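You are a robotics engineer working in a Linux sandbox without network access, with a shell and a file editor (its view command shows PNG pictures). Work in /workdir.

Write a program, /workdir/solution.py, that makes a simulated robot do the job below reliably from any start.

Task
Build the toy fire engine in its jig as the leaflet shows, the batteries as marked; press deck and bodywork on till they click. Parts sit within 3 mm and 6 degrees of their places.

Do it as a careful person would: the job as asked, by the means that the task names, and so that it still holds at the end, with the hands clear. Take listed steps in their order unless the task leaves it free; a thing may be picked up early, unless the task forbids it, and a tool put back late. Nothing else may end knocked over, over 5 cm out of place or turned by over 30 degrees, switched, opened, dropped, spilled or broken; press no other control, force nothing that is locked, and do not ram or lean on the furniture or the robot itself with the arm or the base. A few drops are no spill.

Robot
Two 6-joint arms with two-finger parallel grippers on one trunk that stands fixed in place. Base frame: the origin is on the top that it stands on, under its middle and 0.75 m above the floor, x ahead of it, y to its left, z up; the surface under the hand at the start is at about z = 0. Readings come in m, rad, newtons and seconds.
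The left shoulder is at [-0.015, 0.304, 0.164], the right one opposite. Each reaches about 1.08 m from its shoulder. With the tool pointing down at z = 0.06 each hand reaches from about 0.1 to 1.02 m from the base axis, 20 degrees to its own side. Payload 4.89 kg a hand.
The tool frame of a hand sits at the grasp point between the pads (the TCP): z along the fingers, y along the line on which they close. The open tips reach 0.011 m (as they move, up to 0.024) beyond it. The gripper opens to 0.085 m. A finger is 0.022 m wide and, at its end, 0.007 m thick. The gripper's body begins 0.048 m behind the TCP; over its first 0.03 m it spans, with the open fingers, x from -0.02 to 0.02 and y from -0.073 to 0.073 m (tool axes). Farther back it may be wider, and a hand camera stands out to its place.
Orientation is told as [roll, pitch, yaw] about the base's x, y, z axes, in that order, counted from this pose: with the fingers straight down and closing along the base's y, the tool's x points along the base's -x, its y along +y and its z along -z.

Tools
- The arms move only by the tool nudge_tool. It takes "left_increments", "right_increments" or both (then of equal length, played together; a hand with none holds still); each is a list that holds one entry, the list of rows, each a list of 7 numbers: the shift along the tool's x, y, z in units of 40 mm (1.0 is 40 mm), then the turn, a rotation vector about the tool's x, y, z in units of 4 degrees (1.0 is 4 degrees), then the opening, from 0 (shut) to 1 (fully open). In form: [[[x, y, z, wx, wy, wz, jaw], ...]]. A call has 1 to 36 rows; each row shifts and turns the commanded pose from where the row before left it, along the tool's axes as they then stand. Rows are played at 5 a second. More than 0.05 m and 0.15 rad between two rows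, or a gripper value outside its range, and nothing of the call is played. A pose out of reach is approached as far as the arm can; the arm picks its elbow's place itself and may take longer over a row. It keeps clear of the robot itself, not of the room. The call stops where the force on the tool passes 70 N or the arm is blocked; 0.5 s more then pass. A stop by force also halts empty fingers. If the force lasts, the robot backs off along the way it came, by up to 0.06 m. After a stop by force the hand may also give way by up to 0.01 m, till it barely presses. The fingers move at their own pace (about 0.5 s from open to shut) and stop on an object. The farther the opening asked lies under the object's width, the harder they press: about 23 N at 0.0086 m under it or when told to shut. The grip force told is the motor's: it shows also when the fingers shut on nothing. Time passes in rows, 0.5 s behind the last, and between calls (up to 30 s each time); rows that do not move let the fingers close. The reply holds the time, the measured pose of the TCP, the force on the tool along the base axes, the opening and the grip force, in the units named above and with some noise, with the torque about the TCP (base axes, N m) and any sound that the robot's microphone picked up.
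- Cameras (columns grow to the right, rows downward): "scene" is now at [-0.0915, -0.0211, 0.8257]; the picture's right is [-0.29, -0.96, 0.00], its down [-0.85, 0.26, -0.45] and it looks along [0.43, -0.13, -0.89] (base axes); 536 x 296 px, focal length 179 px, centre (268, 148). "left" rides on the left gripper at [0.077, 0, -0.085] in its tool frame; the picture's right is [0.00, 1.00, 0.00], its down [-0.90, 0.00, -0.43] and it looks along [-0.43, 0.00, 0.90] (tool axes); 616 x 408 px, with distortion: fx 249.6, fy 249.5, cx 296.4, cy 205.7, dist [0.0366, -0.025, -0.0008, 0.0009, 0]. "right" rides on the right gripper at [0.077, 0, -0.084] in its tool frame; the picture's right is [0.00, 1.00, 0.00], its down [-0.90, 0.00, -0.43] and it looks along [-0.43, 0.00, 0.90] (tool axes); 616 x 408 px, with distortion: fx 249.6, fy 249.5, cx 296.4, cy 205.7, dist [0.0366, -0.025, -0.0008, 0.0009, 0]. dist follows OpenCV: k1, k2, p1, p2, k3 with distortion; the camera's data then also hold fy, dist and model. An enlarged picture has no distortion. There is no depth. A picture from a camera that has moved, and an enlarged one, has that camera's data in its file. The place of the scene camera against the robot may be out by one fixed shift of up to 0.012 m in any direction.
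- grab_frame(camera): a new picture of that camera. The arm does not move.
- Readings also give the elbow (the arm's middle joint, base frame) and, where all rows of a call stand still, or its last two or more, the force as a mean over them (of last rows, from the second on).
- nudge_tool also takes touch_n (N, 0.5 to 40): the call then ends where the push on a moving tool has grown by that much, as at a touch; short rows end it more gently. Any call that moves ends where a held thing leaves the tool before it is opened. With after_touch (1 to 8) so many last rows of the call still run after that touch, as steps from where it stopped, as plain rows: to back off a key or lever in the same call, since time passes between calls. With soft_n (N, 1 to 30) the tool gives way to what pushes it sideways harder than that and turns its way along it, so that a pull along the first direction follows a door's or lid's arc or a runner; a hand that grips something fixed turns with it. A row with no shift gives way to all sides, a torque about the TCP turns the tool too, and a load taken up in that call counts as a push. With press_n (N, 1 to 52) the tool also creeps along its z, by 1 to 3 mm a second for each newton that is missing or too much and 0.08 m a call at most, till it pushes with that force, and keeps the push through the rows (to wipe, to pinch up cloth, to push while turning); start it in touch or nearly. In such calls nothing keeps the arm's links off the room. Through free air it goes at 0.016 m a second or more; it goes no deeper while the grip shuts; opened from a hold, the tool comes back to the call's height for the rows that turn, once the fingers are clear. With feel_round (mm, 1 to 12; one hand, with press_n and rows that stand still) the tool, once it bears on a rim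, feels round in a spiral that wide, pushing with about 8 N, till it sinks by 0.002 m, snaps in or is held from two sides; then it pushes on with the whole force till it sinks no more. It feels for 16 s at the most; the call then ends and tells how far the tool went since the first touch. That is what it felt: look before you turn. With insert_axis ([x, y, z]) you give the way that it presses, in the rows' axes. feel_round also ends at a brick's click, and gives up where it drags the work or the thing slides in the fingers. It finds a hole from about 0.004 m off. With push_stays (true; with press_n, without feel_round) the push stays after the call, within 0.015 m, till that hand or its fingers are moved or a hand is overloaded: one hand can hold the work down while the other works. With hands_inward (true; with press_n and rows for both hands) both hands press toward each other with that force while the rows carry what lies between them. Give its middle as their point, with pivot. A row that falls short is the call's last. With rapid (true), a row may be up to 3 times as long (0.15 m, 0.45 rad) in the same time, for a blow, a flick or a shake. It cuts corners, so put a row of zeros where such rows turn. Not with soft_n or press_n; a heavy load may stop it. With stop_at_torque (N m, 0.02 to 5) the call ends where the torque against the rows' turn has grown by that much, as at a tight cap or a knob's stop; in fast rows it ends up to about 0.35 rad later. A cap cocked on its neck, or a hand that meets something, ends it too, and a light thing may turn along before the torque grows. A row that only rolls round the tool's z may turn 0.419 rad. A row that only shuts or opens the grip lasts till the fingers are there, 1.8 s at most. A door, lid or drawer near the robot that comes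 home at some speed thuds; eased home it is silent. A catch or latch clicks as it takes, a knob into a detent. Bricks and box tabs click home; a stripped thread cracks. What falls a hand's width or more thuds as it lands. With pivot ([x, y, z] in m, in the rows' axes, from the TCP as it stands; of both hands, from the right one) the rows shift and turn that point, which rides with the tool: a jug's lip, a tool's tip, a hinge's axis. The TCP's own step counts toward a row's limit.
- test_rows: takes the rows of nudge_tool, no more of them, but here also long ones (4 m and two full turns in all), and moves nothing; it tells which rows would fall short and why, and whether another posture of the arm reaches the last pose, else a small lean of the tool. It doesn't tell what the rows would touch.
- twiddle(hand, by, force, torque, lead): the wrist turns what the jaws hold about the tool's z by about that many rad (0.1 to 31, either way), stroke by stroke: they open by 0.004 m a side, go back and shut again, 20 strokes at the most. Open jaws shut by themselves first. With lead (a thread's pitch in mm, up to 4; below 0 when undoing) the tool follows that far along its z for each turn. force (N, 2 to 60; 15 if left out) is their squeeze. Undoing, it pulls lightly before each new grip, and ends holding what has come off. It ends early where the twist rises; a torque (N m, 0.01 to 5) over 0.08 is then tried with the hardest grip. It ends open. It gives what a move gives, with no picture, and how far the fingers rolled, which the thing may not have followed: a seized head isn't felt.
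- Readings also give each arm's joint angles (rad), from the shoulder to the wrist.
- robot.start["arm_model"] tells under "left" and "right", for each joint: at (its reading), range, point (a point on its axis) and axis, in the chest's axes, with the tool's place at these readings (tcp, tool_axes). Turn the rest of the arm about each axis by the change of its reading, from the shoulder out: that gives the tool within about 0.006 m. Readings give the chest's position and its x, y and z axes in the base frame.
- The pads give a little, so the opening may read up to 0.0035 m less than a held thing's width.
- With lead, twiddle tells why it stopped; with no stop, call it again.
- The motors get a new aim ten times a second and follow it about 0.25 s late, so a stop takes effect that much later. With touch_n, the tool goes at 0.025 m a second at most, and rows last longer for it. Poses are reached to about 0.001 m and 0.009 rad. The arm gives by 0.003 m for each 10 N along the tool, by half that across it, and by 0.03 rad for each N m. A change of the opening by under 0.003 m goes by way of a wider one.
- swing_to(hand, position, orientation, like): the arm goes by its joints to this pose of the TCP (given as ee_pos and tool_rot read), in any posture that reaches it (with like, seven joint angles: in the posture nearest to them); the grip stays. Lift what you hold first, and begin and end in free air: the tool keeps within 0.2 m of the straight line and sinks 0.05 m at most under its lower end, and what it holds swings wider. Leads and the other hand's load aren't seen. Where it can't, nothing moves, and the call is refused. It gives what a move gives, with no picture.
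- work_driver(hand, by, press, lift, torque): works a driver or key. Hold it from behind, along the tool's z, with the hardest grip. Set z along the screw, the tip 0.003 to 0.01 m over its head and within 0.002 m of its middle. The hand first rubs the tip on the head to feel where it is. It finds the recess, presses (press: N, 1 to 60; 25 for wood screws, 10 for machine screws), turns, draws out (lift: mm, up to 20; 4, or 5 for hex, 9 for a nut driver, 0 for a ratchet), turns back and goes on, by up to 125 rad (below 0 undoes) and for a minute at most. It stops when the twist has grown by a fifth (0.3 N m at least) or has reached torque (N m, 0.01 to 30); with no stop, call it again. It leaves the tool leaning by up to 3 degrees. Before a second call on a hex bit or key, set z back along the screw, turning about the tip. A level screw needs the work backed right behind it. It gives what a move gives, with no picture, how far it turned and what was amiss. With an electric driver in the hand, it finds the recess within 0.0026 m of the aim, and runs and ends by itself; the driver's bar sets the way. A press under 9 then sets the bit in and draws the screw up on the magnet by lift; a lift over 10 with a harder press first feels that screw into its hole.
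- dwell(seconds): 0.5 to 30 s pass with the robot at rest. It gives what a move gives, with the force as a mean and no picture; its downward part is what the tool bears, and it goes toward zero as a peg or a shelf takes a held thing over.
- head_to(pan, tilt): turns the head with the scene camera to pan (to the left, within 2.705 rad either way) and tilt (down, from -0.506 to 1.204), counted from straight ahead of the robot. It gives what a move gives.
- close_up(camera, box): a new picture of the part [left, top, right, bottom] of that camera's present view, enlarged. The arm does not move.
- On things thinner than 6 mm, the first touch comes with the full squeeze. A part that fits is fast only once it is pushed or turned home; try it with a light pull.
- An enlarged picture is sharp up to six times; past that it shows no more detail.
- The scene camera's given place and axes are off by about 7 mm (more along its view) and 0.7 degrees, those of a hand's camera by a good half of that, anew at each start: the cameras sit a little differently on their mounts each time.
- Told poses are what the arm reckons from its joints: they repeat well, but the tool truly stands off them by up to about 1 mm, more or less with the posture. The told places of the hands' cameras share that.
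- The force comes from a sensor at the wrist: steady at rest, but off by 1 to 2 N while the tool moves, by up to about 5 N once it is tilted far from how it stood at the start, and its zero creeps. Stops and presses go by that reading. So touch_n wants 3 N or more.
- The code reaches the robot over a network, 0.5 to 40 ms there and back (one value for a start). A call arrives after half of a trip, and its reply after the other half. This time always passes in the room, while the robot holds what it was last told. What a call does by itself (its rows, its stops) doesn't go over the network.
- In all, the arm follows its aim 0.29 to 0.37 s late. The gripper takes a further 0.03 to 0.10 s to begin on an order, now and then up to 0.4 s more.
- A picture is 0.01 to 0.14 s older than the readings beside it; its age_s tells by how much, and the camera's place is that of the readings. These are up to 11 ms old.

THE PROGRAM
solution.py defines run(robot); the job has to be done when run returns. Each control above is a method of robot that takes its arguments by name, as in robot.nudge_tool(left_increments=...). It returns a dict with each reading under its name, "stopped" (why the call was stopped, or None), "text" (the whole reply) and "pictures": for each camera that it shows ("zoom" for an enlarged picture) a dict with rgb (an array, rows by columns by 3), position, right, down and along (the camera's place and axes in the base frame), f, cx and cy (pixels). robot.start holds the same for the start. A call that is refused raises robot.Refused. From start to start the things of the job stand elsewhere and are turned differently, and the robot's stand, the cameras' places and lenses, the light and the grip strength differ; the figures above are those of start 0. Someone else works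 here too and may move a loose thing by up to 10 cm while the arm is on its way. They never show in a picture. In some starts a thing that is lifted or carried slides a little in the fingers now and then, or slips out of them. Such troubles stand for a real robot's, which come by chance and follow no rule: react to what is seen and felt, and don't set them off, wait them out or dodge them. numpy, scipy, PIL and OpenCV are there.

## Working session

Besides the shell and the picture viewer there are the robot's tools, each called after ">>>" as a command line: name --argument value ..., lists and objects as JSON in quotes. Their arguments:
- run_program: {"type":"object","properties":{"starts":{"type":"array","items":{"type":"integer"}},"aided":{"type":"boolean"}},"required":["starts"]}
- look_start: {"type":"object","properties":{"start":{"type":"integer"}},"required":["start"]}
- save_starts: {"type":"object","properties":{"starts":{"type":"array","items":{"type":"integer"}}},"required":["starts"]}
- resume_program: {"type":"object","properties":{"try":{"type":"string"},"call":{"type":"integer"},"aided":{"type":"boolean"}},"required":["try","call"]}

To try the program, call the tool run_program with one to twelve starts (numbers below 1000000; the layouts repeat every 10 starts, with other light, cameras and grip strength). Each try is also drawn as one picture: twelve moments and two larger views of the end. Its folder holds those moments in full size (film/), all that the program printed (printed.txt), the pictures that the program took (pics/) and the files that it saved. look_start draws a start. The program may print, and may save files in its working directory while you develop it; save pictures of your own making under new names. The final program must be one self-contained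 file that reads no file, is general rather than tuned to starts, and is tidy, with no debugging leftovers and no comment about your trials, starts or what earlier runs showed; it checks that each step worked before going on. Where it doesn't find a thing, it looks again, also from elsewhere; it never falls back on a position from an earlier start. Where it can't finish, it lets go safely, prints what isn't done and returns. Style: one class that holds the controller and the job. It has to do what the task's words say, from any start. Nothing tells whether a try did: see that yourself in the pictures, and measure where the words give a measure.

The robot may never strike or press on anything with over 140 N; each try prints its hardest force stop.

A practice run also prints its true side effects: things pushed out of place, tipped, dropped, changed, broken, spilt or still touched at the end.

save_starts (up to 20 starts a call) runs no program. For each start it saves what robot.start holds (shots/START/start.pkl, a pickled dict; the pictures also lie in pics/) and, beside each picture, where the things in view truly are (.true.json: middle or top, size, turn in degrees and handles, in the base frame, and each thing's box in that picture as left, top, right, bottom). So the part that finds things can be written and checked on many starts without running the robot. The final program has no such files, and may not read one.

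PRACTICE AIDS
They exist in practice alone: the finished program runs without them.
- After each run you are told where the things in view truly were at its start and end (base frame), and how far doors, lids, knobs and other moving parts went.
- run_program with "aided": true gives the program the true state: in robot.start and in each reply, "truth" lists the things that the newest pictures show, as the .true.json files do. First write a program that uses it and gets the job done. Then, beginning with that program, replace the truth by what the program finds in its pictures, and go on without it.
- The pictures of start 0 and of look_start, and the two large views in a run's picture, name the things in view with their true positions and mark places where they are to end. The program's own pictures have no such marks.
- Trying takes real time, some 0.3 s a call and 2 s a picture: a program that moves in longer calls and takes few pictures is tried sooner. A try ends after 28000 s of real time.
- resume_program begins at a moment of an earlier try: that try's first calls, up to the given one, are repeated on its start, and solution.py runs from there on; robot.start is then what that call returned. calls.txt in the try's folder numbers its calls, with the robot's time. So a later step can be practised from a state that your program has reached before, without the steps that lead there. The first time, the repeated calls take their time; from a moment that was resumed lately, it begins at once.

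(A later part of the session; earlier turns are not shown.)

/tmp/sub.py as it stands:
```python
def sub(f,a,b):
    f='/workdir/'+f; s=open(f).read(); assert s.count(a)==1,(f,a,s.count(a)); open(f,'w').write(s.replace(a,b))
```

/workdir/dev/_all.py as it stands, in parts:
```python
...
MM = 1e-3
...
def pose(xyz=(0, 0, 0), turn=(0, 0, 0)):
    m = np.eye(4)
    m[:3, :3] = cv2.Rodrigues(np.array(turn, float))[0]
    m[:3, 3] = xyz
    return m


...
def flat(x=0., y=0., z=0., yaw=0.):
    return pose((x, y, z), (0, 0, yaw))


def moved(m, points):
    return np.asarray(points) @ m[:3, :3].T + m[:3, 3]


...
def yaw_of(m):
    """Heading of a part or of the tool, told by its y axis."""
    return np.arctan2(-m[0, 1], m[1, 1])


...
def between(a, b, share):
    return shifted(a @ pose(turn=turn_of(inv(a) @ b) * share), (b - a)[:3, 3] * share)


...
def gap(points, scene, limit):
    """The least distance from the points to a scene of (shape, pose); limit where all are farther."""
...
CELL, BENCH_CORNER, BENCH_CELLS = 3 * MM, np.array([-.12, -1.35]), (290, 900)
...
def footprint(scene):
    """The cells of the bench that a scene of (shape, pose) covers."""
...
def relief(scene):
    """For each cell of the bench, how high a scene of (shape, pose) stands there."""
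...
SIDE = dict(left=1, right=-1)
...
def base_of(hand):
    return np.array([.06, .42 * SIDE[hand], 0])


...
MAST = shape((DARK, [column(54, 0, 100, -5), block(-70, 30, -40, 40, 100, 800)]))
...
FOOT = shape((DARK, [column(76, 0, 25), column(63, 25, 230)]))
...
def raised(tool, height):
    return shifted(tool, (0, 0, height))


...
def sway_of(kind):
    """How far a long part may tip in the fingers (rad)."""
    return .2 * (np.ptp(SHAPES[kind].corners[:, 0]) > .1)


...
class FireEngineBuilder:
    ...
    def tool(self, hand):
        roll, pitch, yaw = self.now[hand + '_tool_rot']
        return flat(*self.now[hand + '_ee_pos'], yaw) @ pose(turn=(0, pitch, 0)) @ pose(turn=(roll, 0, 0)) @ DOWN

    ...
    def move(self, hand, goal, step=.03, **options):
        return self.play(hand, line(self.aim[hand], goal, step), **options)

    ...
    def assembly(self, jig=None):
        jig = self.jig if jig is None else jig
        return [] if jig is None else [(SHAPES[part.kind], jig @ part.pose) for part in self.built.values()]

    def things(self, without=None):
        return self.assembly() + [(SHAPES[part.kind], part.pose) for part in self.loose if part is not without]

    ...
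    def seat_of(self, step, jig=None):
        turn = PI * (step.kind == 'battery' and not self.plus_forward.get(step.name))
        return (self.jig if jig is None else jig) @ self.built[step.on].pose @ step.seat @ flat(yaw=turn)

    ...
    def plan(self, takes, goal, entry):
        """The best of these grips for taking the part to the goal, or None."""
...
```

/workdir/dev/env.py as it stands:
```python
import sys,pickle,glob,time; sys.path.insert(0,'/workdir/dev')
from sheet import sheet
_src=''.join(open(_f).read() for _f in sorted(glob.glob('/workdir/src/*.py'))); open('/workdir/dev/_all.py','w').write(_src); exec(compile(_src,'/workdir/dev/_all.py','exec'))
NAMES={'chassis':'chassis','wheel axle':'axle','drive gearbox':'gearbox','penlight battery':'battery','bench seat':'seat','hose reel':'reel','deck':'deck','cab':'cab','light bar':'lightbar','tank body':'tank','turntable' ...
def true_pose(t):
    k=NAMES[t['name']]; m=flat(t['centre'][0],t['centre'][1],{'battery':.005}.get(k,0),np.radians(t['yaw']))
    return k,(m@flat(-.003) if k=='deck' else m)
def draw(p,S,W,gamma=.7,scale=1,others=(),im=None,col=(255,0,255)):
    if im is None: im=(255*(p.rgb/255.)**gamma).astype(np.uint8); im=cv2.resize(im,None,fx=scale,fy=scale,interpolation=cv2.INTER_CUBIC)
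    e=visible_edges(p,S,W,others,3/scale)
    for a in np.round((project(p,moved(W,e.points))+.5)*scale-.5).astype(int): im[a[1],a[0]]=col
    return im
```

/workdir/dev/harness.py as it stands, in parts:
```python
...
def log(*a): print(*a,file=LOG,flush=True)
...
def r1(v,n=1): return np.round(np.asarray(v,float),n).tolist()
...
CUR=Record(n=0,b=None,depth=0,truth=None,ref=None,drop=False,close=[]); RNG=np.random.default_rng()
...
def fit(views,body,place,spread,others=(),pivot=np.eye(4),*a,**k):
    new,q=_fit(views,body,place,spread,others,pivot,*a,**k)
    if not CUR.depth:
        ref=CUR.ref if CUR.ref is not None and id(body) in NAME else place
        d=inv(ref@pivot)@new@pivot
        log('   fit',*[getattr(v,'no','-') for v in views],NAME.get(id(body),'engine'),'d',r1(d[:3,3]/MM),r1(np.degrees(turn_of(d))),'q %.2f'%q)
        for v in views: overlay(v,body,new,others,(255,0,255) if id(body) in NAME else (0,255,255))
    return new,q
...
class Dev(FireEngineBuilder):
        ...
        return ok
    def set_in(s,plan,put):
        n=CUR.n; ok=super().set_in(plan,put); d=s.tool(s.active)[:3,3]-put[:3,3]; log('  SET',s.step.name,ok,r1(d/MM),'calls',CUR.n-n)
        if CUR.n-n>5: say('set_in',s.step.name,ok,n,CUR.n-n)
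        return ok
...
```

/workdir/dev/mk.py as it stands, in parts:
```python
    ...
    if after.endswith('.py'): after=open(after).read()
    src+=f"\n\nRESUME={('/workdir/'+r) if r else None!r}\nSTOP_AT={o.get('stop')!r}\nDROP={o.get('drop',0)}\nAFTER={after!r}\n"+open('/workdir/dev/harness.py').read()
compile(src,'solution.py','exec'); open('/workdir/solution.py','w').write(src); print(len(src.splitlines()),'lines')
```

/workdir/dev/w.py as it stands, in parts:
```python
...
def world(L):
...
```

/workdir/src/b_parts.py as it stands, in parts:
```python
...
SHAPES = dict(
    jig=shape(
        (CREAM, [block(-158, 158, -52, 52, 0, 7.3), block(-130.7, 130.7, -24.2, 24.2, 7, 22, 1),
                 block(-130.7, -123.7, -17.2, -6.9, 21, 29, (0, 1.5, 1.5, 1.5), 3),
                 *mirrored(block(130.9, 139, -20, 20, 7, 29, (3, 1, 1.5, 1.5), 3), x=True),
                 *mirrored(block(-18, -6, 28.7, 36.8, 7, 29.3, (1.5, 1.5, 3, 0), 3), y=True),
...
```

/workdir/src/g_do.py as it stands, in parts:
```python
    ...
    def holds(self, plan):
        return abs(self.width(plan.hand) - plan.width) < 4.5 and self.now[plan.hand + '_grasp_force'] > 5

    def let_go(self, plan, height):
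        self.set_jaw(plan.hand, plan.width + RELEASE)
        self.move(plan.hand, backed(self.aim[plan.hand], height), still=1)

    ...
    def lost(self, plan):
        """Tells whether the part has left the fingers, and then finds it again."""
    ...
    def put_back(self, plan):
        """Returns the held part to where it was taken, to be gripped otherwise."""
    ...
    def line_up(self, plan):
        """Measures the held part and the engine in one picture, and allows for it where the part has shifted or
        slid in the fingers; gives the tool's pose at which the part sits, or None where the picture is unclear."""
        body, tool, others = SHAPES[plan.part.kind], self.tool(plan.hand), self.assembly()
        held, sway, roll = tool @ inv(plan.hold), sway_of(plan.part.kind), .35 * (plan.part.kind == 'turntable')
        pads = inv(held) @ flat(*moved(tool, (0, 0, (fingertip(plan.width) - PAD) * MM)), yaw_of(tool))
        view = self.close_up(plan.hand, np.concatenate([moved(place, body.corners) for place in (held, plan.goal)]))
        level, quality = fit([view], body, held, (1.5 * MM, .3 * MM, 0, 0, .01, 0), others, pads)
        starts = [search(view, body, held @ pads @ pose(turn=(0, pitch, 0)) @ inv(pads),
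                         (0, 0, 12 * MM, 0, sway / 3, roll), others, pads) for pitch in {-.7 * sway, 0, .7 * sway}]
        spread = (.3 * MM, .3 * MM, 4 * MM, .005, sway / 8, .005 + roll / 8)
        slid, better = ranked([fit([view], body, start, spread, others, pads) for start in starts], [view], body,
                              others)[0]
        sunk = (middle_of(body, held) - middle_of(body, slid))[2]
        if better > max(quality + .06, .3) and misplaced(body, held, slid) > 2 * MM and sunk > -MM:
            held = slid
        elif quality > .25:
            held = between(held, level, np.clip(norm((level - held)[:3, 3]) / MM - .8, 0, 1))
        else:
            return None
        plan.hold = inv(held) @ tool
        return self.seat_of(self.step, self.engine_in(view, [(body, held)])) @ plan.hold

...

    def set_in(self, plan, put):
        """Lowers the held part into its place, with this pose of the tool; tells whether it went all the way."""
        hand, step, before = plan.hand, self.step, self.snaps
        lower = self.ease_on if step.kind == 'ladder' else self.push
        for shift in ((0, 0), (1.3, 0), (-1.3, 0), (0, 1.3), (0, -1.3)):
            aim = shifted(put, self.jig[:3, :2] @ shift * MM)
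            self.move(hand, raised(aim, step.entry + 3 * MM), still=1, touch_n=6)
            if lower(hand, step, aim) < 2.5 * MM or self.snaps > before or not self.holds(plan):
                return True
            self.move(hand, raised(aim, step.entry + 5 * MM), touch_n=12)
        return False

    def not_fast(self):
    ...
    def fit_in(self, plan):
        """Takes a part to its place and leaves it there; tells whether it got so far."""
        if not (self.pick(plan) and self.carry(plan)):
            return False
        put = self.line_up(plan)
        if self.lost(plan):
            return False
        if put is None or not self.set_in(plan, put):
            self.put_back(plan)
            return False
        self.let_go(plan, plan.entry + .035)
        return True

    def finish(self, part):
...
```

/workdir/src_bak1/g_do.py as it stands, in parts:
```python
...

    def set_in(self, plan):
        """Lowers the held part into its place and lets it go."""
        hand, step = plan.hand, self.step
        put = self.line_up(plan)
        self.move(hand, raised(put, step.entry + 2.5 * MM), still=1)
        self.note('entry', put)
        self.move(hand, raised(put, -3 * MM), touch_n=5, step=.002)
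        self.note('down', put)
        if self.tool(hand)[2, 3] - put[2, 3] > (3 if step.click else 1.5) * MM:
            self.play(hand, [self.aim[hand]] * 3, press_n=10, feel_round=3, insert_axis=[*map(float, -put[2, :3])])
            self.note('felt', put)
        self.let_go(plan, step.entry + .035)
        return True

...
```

```bash
cd /workdir; sed -n '/== tank/,/== cab/p' runs/029_start152/log.txt | cut -c1-150 | sed -n 10,36p; sed -n '/== front axle/,/== left batt/p' runs/029_start159/log.txt | cut -c1-170 | sed -n 2,48p
```

```text
305 t425.3 nudge r 1  (274.6,-822.3,39.0 y-122.6) F [0.0, 0.2, -0.2] w59.1 g0 
306 t426.3 nudge r 1  (274.6,-822.2,39.0 y-122.6) F [0.1, -0.5, -0.2] w56.1 g28 
308 t430.9 nudge r 19  (274.4,-573.1,133.5 y-90.2) F [0.0, 0.4, -1.3] w56.1 g28 
309 close_up right
   fit 309 tank d [1.6, -0.3, -0.0] [0.0, 0.7, -0.0] q 0.35
   fit 309 tank d [0.6, 0.3, -1.9] [-0.1, -0.6, -0.2] q 0.42
   fit 309 tank d [0.1, 0.4, -2.3] [-0.1, 0.4, -0.2] q 0.44
   fit 309 tank d [-0.2, 0.4, -2.4] [-0.1, 0.9, -0.2] q 0.39
   fit 309 engine d [1.1, 0.3, -0.0] [0.0, 0.0, -0.0] q 0.43
slid tank 309 [-0.1, 0.3, -2.3] [-0.1, 0.4, -0.2]
   TRUE held tank [0.8, 0.6, -0.4] yaw 0.2 tilt 0
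310 t434.1 nudge r 2 {'touch_n': 6} (274.4,-573.8,104.0 y-90.2) F [0.2, -0.1, -1.3] w56.1 g28 
311 t435.3 nudge r 3 {'touch_n': 5} (274.0,-574.3,99.0 y-90.2) F [0.1, -0.3, -1.3] w56.1 g28 
312 t437.8 nudge r 20 {'touch_n': 3} (274.2,-573.6,96.9 y-90.2) F [0.4, 1.0, -0.4] w56.1 g28 stopped in row 9 (right hand): TOUCH
313 t439.1 nudge r 17 {'touch_n': 5} (274.1,-573.6,97.0 y-90.2) F [0.7, 0.5, 0.1] w56.1 g28 stopped in row 4 (right hand): TOUCH
314 t440.4 nudge r 19 {'touch_n': 7} (274.1,-573.8,96.9 y-89.7) F [0.4, 0.3, -0.6] w56.1 g28 stopped in row 4 (right hand): TOUCH
315 t441.4 nudge r 1 {'touch_n': 12} (273.9,-574.6,105.6 y-90.3) F [0.2, -0.2, -1.6] w56.1 g28 
316 t442.5 nudge r 2 {'touch_n': 6} (274.4,-575.9,103.4 y-90.3) F [0.4, -0.1, -1.0] w56.1 g28 
317 t443.7 nudge r 3 {'touch_n': 5} (274.6,-576.3,99.9 y-90.3) F [0.1, -0.2, -0.6] w56.1 g28 
318 t445.2 nudge r 20 {'touch_n': 3} (274.6,-576.4,99.8 y-90.3) F [0.3, -0.4, 0.3] w56.1 g28 stopped in row 5 (right hand): TOUCH
319 t446.8 nudge r 22 {'touch_n': 5} (274.6,-575.9,99.8 y-90.0) F [-0.2, 0.0, 0.1] w56.1 g28 stopped in row 6 (right hand): TOUCH
320 t448.9 nudge r 24 {'touch_n': 7} (274.7,-575.7,99.0 y-89.9) F [0.4, 1.0, -1.1] w56.1 g28 stopped in row 8 (right hand): TOUCH
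321 t449.8 nudge r 1 {'touch_n': 12} (273.6,-574.9,105.9 y-89.9) F [0.2, -0.3, -1.8] w56.1 g28 
322 t450.8 nudge r 2 {'touch_n': 6} (273.7,-572.9,103.8 y-89.9) F [0.2, -0.1, -1.4] w56.1 g28 
323 t452.1 nudge r 3 {'touch_n': 5} (273.9,-572.7,100.1 y-89.9) F [0.2, 0.0, -1.0] w56.1 g28 
324 t456.6 nudge r 20 {'touch_n': 3} (274.4,-572.5,91.6 y-89.9) F [0.1, -0.1, -1.3] w56.1 g28 heard: snap | stopped in row 20 (right hand): TOUCH
  SET tank True [0.1, 1.6, -1.8] calls 15
  PICK axle right cost 0.7 lean 0 room 6.0 at (230.6,-314.0,-0.3 y139.8) goal (275.3,-679.5,12.2 y-90.0) tilt 0 w 14
161 t281.7 nudge r 19  (254.0,-286.3,95.3 y-40.3) F [0.6, -0.2, 0.3] w30.1 g0 
162 close_up right
   rec 162 axle (230.6,-314.0,-0.3 y139.8) -> (230.7,-313.3,-0.3 y139.4) q 0.63
   TRUE loose axle [0.8, 0.2, 0.6] yaw 0.6 tilt 174
164 t282.9 nudge r 2  (254.1,-286.3,77.1 y-40.8) F [-0.2, -0.6, 0.0] w30.1 g0 
165 t284.6 nudge r 2 {'touch_n': 4} (254.2,-286.2,57.3 y-40.8) F [0.3, -0.5, 0.4] w30.1 g0 
166 t285.6 nudge r 1  (254.2,-286.2,57.2 y-40.8) F [0.1, -0.7, 0.6] w17.3 g0 
167 t286.6 nudge r 1  (254.2,-286.2,57.2 y-40.8) F [0.4, -0.8, 0.5] w14.0 g30 
169 t291.1 nudge r 19  (312.1,-679.0,94.2 y-89.8) F [0.5, -0.4, 0.3] w14.0 g30 
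170 close_up right
   fit 170 axle d [-0.1, -0.2, 0.0] [-0.0, -0.0, 0.0] q 0.65
   fit 170 axle d [-0.1, -0.2, -0.3] [-0.2, 0.0, 0.1] q 0.66
   fit 170 engine d [0.6, -0.1, -0.1] [0.0, 0.0, 0.2] q 0.51
   TRUE held axle [-0.9, -0.2, -0.3] yaw -0.2 tilt 174
171 t292.8 nudge r 2 {'touch_n': 6} (311.8,-679.9,83.2 y-89.8) F [0.3, -0.2, -0.3] w14.0 g30 
172 t294.2 nudge r 4 {'touch_n': 5} (311.9,-680.2,75.4 y-89.8) F [0.6, -0.4, -0.2] w13.7 g30 
173 t295.6 nudge r 6 {'touch_n': 5} (311.8,-680.5,73.7 y-89.8) F [0.5, -0.2, 1.2] w13.7 g31 stopped in row 4 (right hand): TOUCH
174 t296.9 nudge r 6 {'touch_n': 10} (312.0,-680.7,73.6 y-89.8) F [1.4, -0.3, 2.0] w13.7 g30 stopped in row 4 (right hand): TOUCH
175 t298.0 nudge r 1 {'touch_n': 12} (311.6,-679.2,84.9 y-89.8) F [0.3, 0.1, -1.5] w13.7 g31 
176 t299.0 nudge r 2 {'touch_n': 6} (311.8,-681.4,83.3 y-89.8) F [0.1, -0.3, -0.3] w13.7 g30 
177 t300.4 nudge r 4 {'touch_n': 5} (311.8,-681.3,75.5 y-89.8) F [0.3, 0.4, -0.3] w13.7 g31 
178 t301.8 nudge r 6 {'touch_n': 5} (311.8,-681.5,73.6 y-89.9) F [0.2, 0.1, 0.8] w13.7 g31 stopped in row 4 (right hand): TOUCH
179 t303.1 nudge r 6 {'touch_n': 10} (312.1,-681.5,73.6 y-89.9) F [1.3, -0.2, 1.8] w13.7 g30 stopped in row 4 (right hand): TOUCH
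180 t304.2 nudge r 1 {'touch_n': 12} (311.1,-680.9,85.3 y-89.9) F [0.4, -0.6, -0.7] w13.7 g31 
181 t305.2 nudge r 2 {'touch_n': 6} (310.8,-678.8,83.4 y-89.8) F [-0.1, -0.3, 0.2] w13.7 g30 
182 t306.6 nudge r 4 {'touch_n': 5} (311.7,-679.4,76.0 y-89.7) F [0.7, -3.4, 0.5] w13.7 g30 
183 t308.0 nudge r 6 {'touch_n': 5} (311.7,-679.5,73.6 y-89.8) F [1.0, -0.6, 0.9] w13.7 g30 stopped in row 4 (right hand): TOUCH
184 t309.5 nudge r 6 {'touch_n': 10} (311.7,-679.4,73.5 y-89.8) F [0.7, -0.6, 1.5] w13.7 g30 stopped in row 5 (right hand): TOUCH
185 t310.6 nudge r 1 {'touch_n': 12} (311.6,-678.4,85.0 y-89.7) F [0.7, -4.1, -0.8] w13.7 g31 
186 t311.6 nudge r 2 {'touch_n': 6} (312.4,-678.7,82.8 y-89.8) F [1.0, 0.0, -0.2] w13.7 g30 
187 t313.0 nudge r 4 {'touch_n': 5} (312.8,-679.7,75.3 y-89.8) F [0.5, -0.3, -0.4] w13.7 g30 
188 t314.3 nudge r 6 {'touch_n': 5} (312.7,-679.8,73.8 y-89.8) F [1.4, 0.0, 0.9] w13.7 g30 stopped in row 4 (right hand): TOUCH
189 t315.6 nudge r 6 {'touch_n': 10} (312.8,-680.0,73.7 y-89.8) F [1.2, 0.2, 1.4] w13.7 g31 stopped in row 4 (right hand): TOUCH
190 t316.7 nudge r 1 {'touch_n': 12} (312.7,-679.8,84.9 y-89.8) F [0.9, 0.1, -1.9] w13.7 g30 
191 t317.7 nudge r 2 {'touch_n': 6} (310.6,-679.9,82.7 y-89.8) F [0.8, -0.2, -0.8] w13.7 g30 
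192 t319.1 nudge r 4 {'touch_n': 5} (310.5,-679.8,74.9 y-89.8) F [0.4, -0.1, -0.6] w13.7 g31 
193 t320.4 nudge r 6 {'touch_n': 5} (310.5,-679.9,73.7 y-89.8) F [0.8, -0.4, 0.9] w13.7 g30 stopped in row 4 (right hand): TOUCH
194 t321.7 nudge r 6 {'touch_n': 10} (310.3,-680.1,73.6 y-89.8) F [0.7, -0.1, 2.1] w13.7 g31 stopped in row 4 (right hand): TOUCH
195 t322.8 nudge r 1 {'touch_n': 12} (310.3,-679.6,84.3 y-89.8) F [0.7, -0.1, -1.0] w13.7 g30 
  SET front axle False [-1.3, 0.5, 14.7] calls 25
set_in front axle False 170 25
put back axle 195
196 t327.3 nudge r 19  (253.2,-286.0,68.5 y-40.5) F [0.1, -0.2, -0.5] w13.7 g30 
197 t329.0 nudge r 10 {'touch_n': 4} (253.3,-286.0,61.3 y-40.5) F [0.6, 0.0, 0.8] w13.7 g30 stopped in row 6 (right hand): TOUCH
198 t330.0 nudge r 1  (253.3,-286.0,61.3 y-40.5) F [0.5, -0.4, 0.2] w18.7 g0 
199 t331.2 nudge r 3  (253.0,-285.9,98.9 y-40.5) F [0.9, -0.4, -0.6] w18.7 g0 
```

```bash
cd /workdir; PYTHONPATH=/tmp python - <<'E'
from sub import sub
sub('src/g_do.py','''        held, sway, roll = tool @ inv(plan.hold), sway_of(plan.part.kind), .35 * (plan.part.kind == 'turntable')
''','''        disc = plan.part.kind == 'turntable'       # it may creep round and upward between the pads
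        held, sway, roll = tool @ inv(plan.hold), sway_of(plan.part.kind), .35 * disc
''')
sub('src/g_do.py','''fit([view], body, held, (1.5 * MM, .3 * MM, 0, 0, .01, 0), others, pads)''','''fit([view], body, held, (1.5 * MM, .3 * MM, 0, 0, .01, 0), others, pads)''')
sub('src/g_do.py','''> 2 * MM and sunk > -MM:
            held = slid
        elif quality > .25:
            held = between(held, level, np.clip(norm((level - held)[:3, 3]) / MM - .8, 0, 1))
''','''> 2 * MM and (sunk > -MM or disc):
            held = raised(slid, min(sunk, 0))
        elif quality > .25:
            held = held if disc else between(held, level, np.clip(norm((level - held)[:3, 3]) / MM - .8, 0, 1))
''')
sub('src/g_do.py','''    def set_in(self, plan, put):
        """Lowers the held part into its place, with this pose of the tool; tells whether it went all the way."""
        hand, step, before = plan.hand, self.step, self.snaps
        lower = self.ease_on if step.kind == 'ladder' else self.push
        for shift in ((0, 0), (1.3, 0), (-1.3, 0), (0, 1.3), (0, -1.3)):
            aim = shifted''','''    def set_in(self, plan):
        """Lowers the held part into its place, lined up anew for each attempt; tells whether it went all the way."""
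        hand, step, before, above = plan.hand, self.step, self.snaps, self.aim[plan.hand]
        lower = self.ease_on if step.kind == 'ladder' else self.push
        for shift in ((0, 0), (0, 0), (1.3, 0), (-1.3, 0), (0, 1.3), (0, -1.3)):
            put = self.line_up(plan)
            if put is None or not self.holds(plan):
                break
            aim = shifted''')
sub('src/g_do.py','''            self.move(hand, raised(aim, step.entry + 5 * MM), touch_n=12)
''','''            self.move(hand, raised(aim, step.entry + 5 * MM), touch_n=12)
            self.move(hand, above, still=2)
''')
sub('src/g_do.py','''        put = self.line_up(plan)
        if self.lost(plan):
            return False
        if put is None or not self.set_in(plan, put):
            self.put_back(plan)
            return False
        self.let_go(plan, plan.entry + .035)
        return True
''','''        done = self.set_in(plan)
        if done:
            self.let_go(plan, plan.entry + .035)
        elif not self.lost(plan):
            self.put_back(plan)
        return done
''')
sub('dev/harness.py','''    def set_in(s,plan,put):
        n=CUR.n; ok=super().set_in(plan,put); d=s.tool(s.active)[:3,3]-put[:3,3]; log('  SET',s.step.name,ok,r1(d/MM),'calls',CUR.n-n)
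        if CUR.n-n>5:''','''    def set_in(s,plan):
        n=CUR.n; ok=super().set_in(plan); d=s.tool(s.active)[:3,3]-(s.seat_of(s.step)@plan.hold)[:3,3]; log('  SET',s.step.name,ok,r1(d/MM),'calls',CUR.n-n)
        if CUR.n-n>6:''')
E
awk 'length>120' src/*.py; sed -n '/def line_up/,/def not_fast/p' src/g_do.py; for s in 151 153 155; do grep -n -B9 -A1 "pick failed" runs/029_start$s/log.txt | cut -c1-200 | grep -v "^--" | grep -E "PICK|rec|TOUCH|stopped|failed|short|TRUE"; done
```

```text
    def line_up(self, plan):
        """Measures the held part and the engine in one picture, and allows for it where the part has shifted or
        slid in the fingers; gives the tool's pose at which the part sits, or None where the picture is unclear."""
        body, tool, others = SHAPES[plan.part.kind], self.tool(plan.hand), self.assembly()
        disc = plan.part.kind == 'turntable'       # it may creep round and upward between the pads
        held, sway, roll = tool @ inv(plan.hold), sway_of(plan.part.kind), .35 * disc
        pads = inv(held) @ flat(*moved(tool, (0, 0, (fingertip(plan.width) - PAD) * MM)), yaw_of(tool))
        view = self.close_up(plan.hand, np.concatenate([moved(place, body.corners) for place in (held, plan.goal)]))
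        level, quality = fit([view], body, held, (1.5 * MM, .3 * MM, 0, 0, .01, 0), others, pads)
        starts = [search(view, body, held @ pads @ pose(turn=(0, pitch, 0)) @ inv(pads),
                         (0, 0, 12 * MM, 0, sway / 3, roll), others, pads) for pitch in {-.7 * sway, 0, .7 * sway}]
        spread = (.3 * MM, .3 * MM, 4 * MM, .005, sway / 8, .005 + roll / 8)
        slid, better = ranked([fit([view], body, start, spread, others, pads) for start in starts], [view], body,
                              others)[0]
        sunk = (middle_of(body, held) - middle_of(body, slid))[2]
        if better > max(quality + .06, .3) and misplaced(body, held, slid) > 2 * MM and (sunk > -MM or disc):
            held = raised(slid, min(sunk, 0))
        elif quality > .25:
            held = held if disc else between(held, level, np.clip(norm((level - held)[:3, 3]) / MM - .8, 0, 1))
        else:
            return None
        plan.hold = inv(held) @ tool
        return self.seat_of(self.step, self.engine_in(view, [(body, held)])) @ plan.hold

    def push(self, hand, step, aim):
        """Pushes the step's part down to this pose of the tool, harder each time, till it clicks or, where it has
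        no catch, is there; gives how far above that pose the tool ends. A part with a catch is crept up on, and
        spared hard pushes once it has clicked, since those undo the joint beneath it."""
        before = self.snaps
        self.move(hand, raised(aim, 6 * MM), touch_n=5, step=.002)
        for force in (3, 5, 7, 11, 17, 26) if step.click else (5, 10):
            self.move(hand, raised(aim, -(2 + force / 2) * MM), touch_n=force, step=.0005 if step.click else .002)
            proud = self.tool(hand)[2, 3] - aim[2, 3]
            if self.snaps > before:
                self.clicked.add(step.name)
                break
            if (force >= 7 and (step.name in self.clicked or abs(proud) > 3 * MM)) if step.click else proud < 2 * MM:
                break
        return proud

    def ease_on(self, hand, step, aim):
        """Like push, but ends short of the click: clicking in the grip, the ladder would tug the turntable off."""
        for force in (3, 6):
            self.move(hand, raised(aim, 2 * MM), touch_n=force, step=.001, still=1)
        return self.tool(hand)[2, 3] - aim[2, 3] - MM

    def set_in(self, plan):
        """Lowers the held part into its place, lined up anew for each attempt; tells whether it went all the way."""
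        hand, step, before, above = plan.hand, self.step, self.snaps, self.aim[plan.hand]
        lower = self.ease_on if step.kind == 'ladder' else self.push
        for shift in ((0, 0), (0, 0), (1.3, 0), (-1.3, 0), (0, 1.3), (0, -1.3)):
            put = self.line_up(plan)
            if put is None or not self.holds(plan):
                break
            aim = shifted(put, self.jig[:3, :2] @ shift * MM)
            self.move(hand, raised(aim, step.entry + 3 * MM), still=1, touch_n=6)
            if lower(hand, step, aim) < 2.5 * MM or self.snaps > before or not self.holds(plan):
                return True
            self.move(hand, raised(aim, step.entry + 5 * MM), touch_n=12)
            self.move(hand, above, still=2)
        return False

    def not_fast(self):
53-   rec 38 lightbar (101.6,-287.0,0.0 y30.8) -> (103.6,-287.3,0.1 y31.1) q 0.66
54-   TRUE loose lightbar [-0.0, -0.9, 0.2] yaw -0.1 tilt 0
61:pick failed lightbar 45
62-  PICK lightbar right cost 6.4 lean 30 room 6.0 at (103.6,-287.3,0.1 y31.1) goal (120.0,-54.0,0.0 y30.0) tilt 0 w 14
83:pick failed lightbar 68
84-  PICK lightbar left cost 6.0 lean 20 room 6.0 at (175.4,-332.1,0.0 y-147.4) goal (432.0,-270.0,0.0 y-150.0) tilt 0 w 44
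525-   TRUE seated cab [1.4, 1.4, -0.3] yaw 0.1 tilt 0
527-  PICK turntable right cost 0.4 lean 0 room 6.0 at (403.6,-343.2,0.0 y151.1) goal (275.0,-221.9,96.0 y-90.0) tilt 0 w 38
530-   rec 394 turntable (403.6,-343.2,0.0 y151.1) -> (403.8,-344.5,0.1 y131.4) q 0.63
531-   TRUE loose turntable [-0.5, 0.2, -0.2] yaw -0.4 tilt 0
532:pick failed turntable 394
533-  PICK turntable right cost 0.5 lean 0 room 6.0 at (403.8,-344.5,0.1 y131.4) goal (275.0,-221.9,96.0 y-90.0) tilt 0 w 38
424-   TRUE seated reel [-0.4, 0.5, 0.2] yaw 38.3 tilt 0
426-  PICK seat left cost 3.2 lean 20 room 6.0 at (84.5,27.5,0.0 y-5.1) goal (274.2,-69.6,58.3 y-90.2) tilt 0 w 40
429-   rec 324 seat (84.5,27.5,0.0 y-5.1) -> (84.8,26.0,0.5 y-7.5) q 0.39
430-   TRUE loose seat [0.2, 0.0, -0.0] yaw -0.5 tilt 0
431:pick failed seat 324
432-  PICK seat right cost 4.5 lean 20 room 6.0 at (84.8,26.0,0.5 y-7.5) goal (274.2,-69.6,58.3 y-90.2) tilt 0 w 40
582:pick failed lightbar 438
583-  PICK lightbar right cost 0.8 lean 0 room 6.0 at (289.0,-167.3,0.0 y-95.3) goal (273.8,-92.2,104.0 y-90.4) tilt 0 w 44
439:pick failed tank 323
440-  PICK tank right cost 0.2 lean 0 room 6.0 at (296.2,-229.7,0.0 y-117.6) goal (276.4,126.7,52.0 y-90.0) tilt 0 w 56
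```

```bash
cd /workdir; sed -n 50,96p runs/029_start151/log.txt | cut -c1-230; sed -n '/== lightbar/,/== ladder/p' runs/029_start153/log.txt | cut -c1-170 | head -12
```

```text
  PICK lightbar right cost 6.1 lean 30 room 6.0 at (101.6,-287.0,0.0 y30.8) goal (120.0,-54.0,0.0 y30.0) tilt 0 w 14
37 t76.2 nudge r 26  (89.7,-267.4,96.7 y120.8) F [0.6, 0.1, -0.6] w30.4 g0 
38 close_up right
   rec 38 lightbar (101.6,-287.0,0.0 y30.8) -> (103.6,-287.3,0.1 y31.1) q 0.66
   TRUE loose lightbar [-0.0, -0.9, 0.2] yaw -0.1 tilt 0
40 t77.5 nudge r 2  (91.7,-266.7,51.9 y120.8) F [0.6, 0.2, 0.0] w30.4 g0 
41 t79.0 nudge r 2 {'touch_n': 4} (91.5,-266.9,34.4 y120.8) F [0.4, 0.5, -0.1] w30.4 g0 
42 t80.0 nudge r 1  (91.5,-266.9,34.4 y121.3) F [0.4, 0.2, -0.3] w17.3 g0 
43 t81.0 nudge r 1  (91.5,-266.9,34.4 y121.3) F [0.4, 0.4, -0.2] w4.3 g0 
44 t82.0 nudge r 1  (91.5,-266.9,34.4 y121.3) F [0.2, 0.5, -0.2] w30.4 g0 
45 t83.1 nudge r 2  (91.0,-266.3,86.7 y121.3) F [-0.1, 0.2, -0.7] w30.4 g0 
pick failed lightbar 45
  PICK lightbar right cost 6.4 lean 30 room 6.0 at (103.6,-287.3,0.1 y31.1) goal (120.0,-54.0,0.0 y30.0) tilt 0 w 14
47 t95.8 nudge r 36  (230.1,-265.5,226.9 y-19.7) F [0.1, -0.2, 0.0] w30.4 g0 
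48 t100.4 nudge r 20  (91.3,-266.4,96.5 y-58.8) F [0.1, 0.2, -1.1] w30.4 g0 
49 close_up right
   rec 49 lightbar (103.6,-287.3,0.1 y31.1) -> (113.2,-295.4,0.1 y13.7) q 0.00
   TRUE loose lightbar [38.4, -76.6, 0.2] yaw 1.9 tilt 0
51 t108.7 nudge r 36  (161.1,-375.2,270.4 y-0.2) F [1.4, 2.1, -0.2] w85.2 g0 
52 t109.9 nudge r 3  (135.3,-386.5,270.0 y-0.1) F [0.8, 1.9, 0.0] w85.2 g0 
53 grab_frame right
55 t114.0 nudge r 15  (19.9,-211.4,261.9 y-0.8) F [0.8, 2.5, -0.2] w85.2 g0 
56 grab_frame right
58 t115.9 nudge r 5  (136.5,-187.3,270.8 y0.1) F [1.2, 1.2, -0.2] w85.2 g0 
59 grab_frame right
  identify lightbar ['(176.0,-332.7,-0.0 y33.0)']
61 t121.1 nudge r 9  (208.4,-297.4,91.2 y-0.0) F [1.5, 2.5, -0.8] w85.2 g0 
62 close_up right
64 t124.1 nudge r 12  (241.0,-332.3,77.9 y0.2) F [0.7, 2.7, 0.6] w85.2 g0 
65 close_up right
67 t126.8 nudge r 10  (207.8,-444.7,275.1 y-0.0) F [-0.1, 0.8, 1.0] w85.2 g0 
68 close_up right
found lightbar 59 (175.4,-332.1,0.0 y-147.4) up [-0.0, -0.0, 1.0] err [1.0, -1.0, 0.0] yaw 33.0 tilt 0
pick failed lightbar 68
  PICK lightbar left cost 6.0 lean 20 room 6.0 at (175.4,-332.1,0.0 y-147.4) goal (432.0,-270.0,0.0 y-150.0) tilt 0 w 44
69 t146.3 nudge r 29  (-250.2,-703.7,359.1 y-137.3) F [1.0, -0.6, 0.2] w85.2 g0 
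71 t154.2 nudge l 36  (307.1,-179.3,170.9 y0.1) F [-1.4, 0.0, -0.5] w85.2 g0 
72 close_up left
   fit 72 engine d [9.0, -0.9, -9.6] [0.0, 0.2, -0.3] q 0.63
74 t156.3 nudge l 7  (290.0,-325.4,184.9 y-0.6) F [-0.9, 0.3, -0.5] w85.2 g0 
75 close_up left
   fit 75 engine d [-4.5, 0.6, -8.6] [0.2, 0.1, 0.2] q 0.62
77 t158.3 nudge l 6  (285.0,-207.2,158.0 y-1.6) F [-1.6, -0.4, -0.1] w85.2 g0 
78 close_up left
   fit 78 engine d [-1.6, 0.5, -7.9] [-0.4, 0.3, 0.3] q 0.58
80 t162.6 nudge l 18  (278.2,-247.1,170.5 y83.0) F [-0.8, 0.2, 0.2] w85.2 g0 
81 close_up left
== lightbar (call 417, t 623, wall 737)
  PICK lightbar right cost 0.5 lean 0 room 6.0 at (288.7,-168.7,-0.0 y84.1) goal (273.8,-92.2,104.0 y-90.4) tilt 0 w 44
419 t630.8 nudge r 27  (289.3,-168.5,92.0 y84.3) F [0.2, 0.7, 0.7] w60.1 g0 
420 close_up right
   rec 420 lightbar (288.7,-168.7,-0.0 y84.1) -> (289.9,-165.9,-0.0 y80.0) q 0.28
   TRUE loose lightbar [1.8, -1.1, 0.4] yaw 0.9 tilt 0
422 t635.5 nudge r 19  (322.0,-269.0,270.2 y-0.0) F [-0.5, 0.2, 1.0] w84.8 g0 
423 grab_frame right
425 t637.7 nudge r 6  (231.3,-169.0,269.9 y0.1) F [0.0, -0.4, 1.3] w84.8 g0 
426 grab_frame right
428 t639.9 nudge r 6  (321.7,-68.6,270.3 y0.1) F [-0.4, 0.1, 0.9] w84.8 g0 
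429 grab_frame right
```

View /workdir/runs/029_start153/fit_420.png

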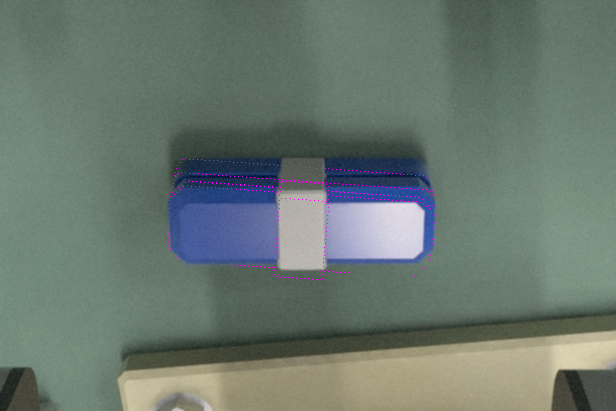

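```bash
cd /workdir; sed -n '/== lightbar/,/== ladder/p' runs/029_start153/log.txt | cut -c1-170 | grep -E "rec|fit|TRUE"; grep -h "rec .* lightbar" runs/02[79]*/log.txt | awk '{print $NF}' | sort | tr '\n' ' '
```

```text
   rec 420 lightbar (288.7,-168.7,-0.0 y84.1) -> (289.9,-165.9,-0.0 y80.0) q 0.28
   TRUE loose lightbar [1.8, -1.1, 0.4] yaw 0.9 tilt 0
   rec 441 lightbar (289.0,-167.3,0.0 y-95.3) -> (289.2,-167.0,0.1 y-94.7) q 0.44
   TRUE loose lightbar [-0.1, 0.8, 0.2] yaw -0.3 tilt 0
   fit 449 lightbar d [-0.1, -0.6, 0.0] [0.0, -0.0, -0.0] q 0.41
   fit 449 lightbar d [-0.1, -0.5, 0.1] [0.1, -0.0, -0.1] q 0.42
   fit 449 engine d [-0.5, 0.3, -0.2] [-0.0, 0.0, -0.1] q 0.57
   TRUE held lightbar [0.2, -0.4, -0.6] yaw -0.6 tilt 0
   fit 457 engine d [-0.2, 0.0, -0.0] [-0.0, 0.0, 0.0] q 0.66
   fit 460 engine d [-0.3, 0.1, -0.2] [-0.0, 0.0, -0.1] q 0.51
   fit 457 460 lightbar d [-0.0, 0.1, 0.4] [0.0, 1.6, -0.5] q 0.60
   TRUE seated lightbar [-0.0, 1.1, 0.3] yaw -0.3 tilt 0
0.00 0.28 0.36 0.38 0.38 0.39 0.39 0.40 0.44 0.45 0.45 0.45 0.46 0.49 0.50 0.51 0.52 0.52 0.52 0.55 0.55 0.55 0.55 0.56 0.56 0.56 0.57 0.57 0.57 0.57 0.58 0.58 0.59 0.66 
```

```bash
cd /workdir; export OMP_NUM_THREADS=1 OPENBLAS_NUM_THREADS=1; cat > /tmp/t11.py <<'E'
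exec(open('/workdir/dev/w.py').read())
import collections
D=collections.defaultdict(list)
for L in range(10):
    b=world(L); G=[]
    for p in b.loose:
        o=moved(p.pose,SHAPES[p.kind].outline)
        rest=[(SHAPES[q.kind],flat(*q.pose[:2,3],0,yaw_of(q.pose))) for q in b.loose if q is not p and not (p.kind==q.kind=='battery')]
        g=gap(o,rest,.1); gj=gap(o,b.assembly(),.2); gf=min(norm((o-base_of(h))[:,:2],axis=1).min() for h in SIDE); gm=gap(o,[(MAST,flat())],.2); gx=gap(o,[(b.fixed,flat())],.2)
        D[p.kind].append((p.pose[0,3],p.pose[1,3]-b.jig[1,3],g,gj,gf,gm,gx,o[:,0].min(),o[:,0].max()))
    print(L,np.round(b.jig[:2,3],3),[(np.round(s.corners.min(0),2).tolist(),np.round(s.corners.max(0),2).tolist()) for s in b.fixed.solids if s.corners[:,0].min()<.56][:6])
for k,v in D.items():
    v=np.array(v)/MM; print(k.ljust(9),'x',v[:,0].min().round(),v[:,0].max().round(),'dy',v[:,1].min().round(),v[:,1].max().round(),'gaps part,jig,foot,mast,fix',v[:,2:7].min(0).round(),'xext',v[:,7].min().round(),v[:,8].max().round())
E
python /tmp/t11.py
```

```text
0 [ 0.28 -0.29] [([0.5, -1.35, 0.0], [0.8, -1.33, 0.16]), ([0.5, -1.33, 0.0], [0.8, -1.31, 0.16]), ([0.5, -1.31, 0.0], [0.8, -1.3, 0.16]), ([0.5, -1.3, 0.0], [0.8, -1.28, 0.16]), ([0.5, -1.28, 0.0], [0.8, -1.26, 0.16]), ([0.5, -1.26, 0.0], [0.8, -1.24, 0.27])]
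1 [ 0.274 -0.282] [([0.5, -1.35, 0.0], [0.8, -1.33, 0.16]), ([0.5, -1.33, 0.0], [0.8, -1.31, 0.16]), ([0.5, -1.31, 0.0], [0.8, -1.3, 0.16]), ([0.5, -1.3, 0.0], [0.8, -1.28, 0.16]), ([0.5, -1.28, 0.0], [0.8, -1.26, 0.16]), ([0.5, -1.26, 0.0], [0.8, -1.24, 0.27])]
2 [ 0.276 -0.58 ] [([0.5, -1.35, 0.0], [0.8, -1.33, 0.16]), ([0.5, -1.33, 0.0], [0.8, -1.31, 0.16]), ([0.5, -1.31, 0.0], [0.8, -1.3, 0.16]), ([0.5, -1.3, 0.0], [0.8, -1.28, 0.16]), ([0.5, -1.28, 0.0], [0.8, -1.26, 0.16]), ([0.5, -1.26, 0.0], [0.8, -1.24, 0.16])]
3 [0.277 0.016] [([0.5, -1.35, 0.0], [0.8, -1.33, 0.16]), ([0.5, -1.33, 0.0], [0.8, -1.31, 0.16]), ([0.5, -1.31, 0.0], [0.8, -1.3, 0.16]), ([0.5, -1.3, 0.0], [0.8, -1.28, 0.16]), ([0.5, -1.28, 0.0], [0.8, -1.26, 0.16]), ([0.5, -1.26, 0.0], [0.8, -1.24, 0.27])]
4 [ 0.281 -0.279] [([0.5, -1.35, 0.0], [0.8, -1.33, 0.16]), ([0.5, -1.33, 0.0], [0.8, -1.31, 0.16]), ([0.5, -1.31, 0.0], [0.8, -1.3, 0.16]), ([0.5, -1.3, 0.0], [0.8, -1.28, 0.16]), ([0.5, -1.28, 0.0], [0.8, -1.26, 0.16]), ([0.5, -1.26, 0.0], [0.8, -1.24, 0.27])]
5 [0.278 0.117] [([0.5, -1.35, 0.0], [0.8, -1.33, 0.27]), ([0.5, -1.33, 0.0], [0.8, -1.31, 0.27]), ([0.5, -1.31, 0.0], [0.8, -1.3, 0.27]), ([0.5, -1.3, 0.0], [0.8, -1.28, 0.16]), ([0.5, -1.28, 0.0], [0.8, -1.26, 0.16]), ([0.5, -1.26, 0.0], [0.8, -1.24, 0.27])]
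6 [ 0.275 -0.283] [([0.5, -1.35, 0.0], [0.8, -1.33, 0.16]), ([0.5, -1.33, 0.0], [0.8, -1.31, 0.16]), ([0.5, -1.31, 0.0], [0.8, -1.3, 0.16]), ([0.5, -1.3, 0.0], [0.8, -1.28, 0.16]), ([0.5, -1.28, 0.0], [0.8, -1.26, 0.16]), ([0.5, -1.26, 0.0], [0.8, -1.24, 0.27])]
7 [ 0.276 -0.477] [([0.5, -1.35, 0.0], [0.8, -1.33, 0.16]), ([0.5, -1.33, 0.0], [0.8, -1.31, 0.16]), ([0.5, -1.31, 0.0], [0.8, -1.3, 0.16]), ([0.5, -1.3, 0.0], [0.8, -1.28, 0.16]), ([0.5, -1.28, 0.0], [0.8, -1.26, 0.27]), ([0.5, -1.26, 0.0], [0.8, -1.24, 0.27])]
8 [ 0.276 -0.276] [([0.5, -1.35, 0.0], [0.8, -1.33, 0.16]), ([0.5, -1.33, 0.0], [0.8, -1.31, 0.16]), ([0.5, -1.31, 0.0], [0.8, -1.3, 0.16]), ([0.5, -1.3, 0.0], [0.8, -1.28, 0.16]), ([0.5, -1.28, 0.0], [0.8, -1.26, 0.16]), ([0.5, -1.26, 0.0], [0.8, -1.24, 0.27])]
9 [ 0.272 -0.59 ] [([0.5, -1.35, 0.0], [0.8, -1.33, 0.16]), ([0.5, -1.33, 0.0], [0.8, -1.31, 0.16]), ([0.5, -1.31, 0.0], [0.8, -1.3, 0.16]), ([0.5, -1.3, 0.0], [0.8, -1.28, 0.27]), ([0.5, -1.28, 0.0], [0.8, -1.26, 0.27]), ([0.5, -1.26, 0.0], [0.8, -1.24, 0.27])]
chassis   x 97.0 262.0 dy 164.0 402.0 gaps part,jig,foot,mast,fix [ 18.  10. 123.  64.  35.] xext -30.0 308.0
axle      x 41.0 508.0 dy -18.0 518.0 gaps part,jig,foot,mast,fix [ 18.   9. 126.  62.   0.] xext 0.0 541.0
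gearbox   x 90.0 478.0 dy 14.0 320.0 gaps part,jig,foot,mast,fix [ 21.   0. 159. 116.  29.] xext 35.0 517.0
battery   x 429.0 480.0 dy 25.0 197.0 gaps part,jig,foot,mast,fix [ 24.  74. 345. 200.  27.] xext 404.0 505.0
seat      x 85.0 511.0 dy -337.0 300.0 gaps part,jig,foot,mast,fix [ 27.   4. 161.  24.  22.] xext 71.0 528.0
reel      x 149.0 555.0 dy -354.0 297.0 gaps part,jig,foot,mast,fix [ 26.   2. 186. 144.  11.] xext 136.0 568.0
deck      x 93.0 354.0 dy -404.0 -192.0 gaps part,jig,foot,mast,fix [ 26.   0.  88.  60. 139.] xext 19.0 396.0
cab       x 148.0 479.0 dy -486.0 -77.0 gaps part,jig,foot,mast,fix [ 20.  35. 165. 200.  39.] xext 110.0 520.0
lightbar  x 99.0 515.0 dy -252.0 147.0 gaps part,jig,foot,mast,fix [ 21.   7. 121. 185.  22.] xext 86.0 532.0
tank      x 86.0 522.0 dy -343.0 -210.0 gaps part,jig,foot,mast,fix [ 27.   8. 128. 200.  25.] xext 34.0 594.0
turntable x 192.0 510.0 dy -434.0 -3.0 gaps part,jig,foot,mast,fix [ 29.   6. 302. 127.  27.] xext 173.0 529.0
ladder    x 113.0 488.0 dy -435.0 4.0 gaps part,jig,foot,mast,fix [ 20.   7.  98. 158.   4.] xext 70.0 558.0
```

```bash
cd /workdir; export OMP_NUM_THREADS=1 OPENBLAS_NUM_THREADS=1; python - <<'E'
exec(open('/workdir/dev/w.py').read())
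ims=[]
for L in (0,3,7,5):
    b=world(L); im=np.zeros((*BENCH_CELLS,3),np.uint8); im[b.vacant]=(60,110,80)
    h=relief([(b.fixed,flat())]); im[h>0]=(200,120,60); im[h>.1]=(150,60,20)
    im[footprint(b.things())]=(230,230,230); im[footprint([(MAST,flat())]+[(FOOT,pose(base_of(h))) for h in SIDE])]=(90,90,200)
    ims.append(im[::-1,::-1])
print(BENCH_CELLS,BENCH_CORNER,CELL)
cv2.imwrite('/tmp/tt.png',np.vstack(ims)[...,::-1])
E
```

```text
(290, 900) [-0.12 -1.35] 0.003
```

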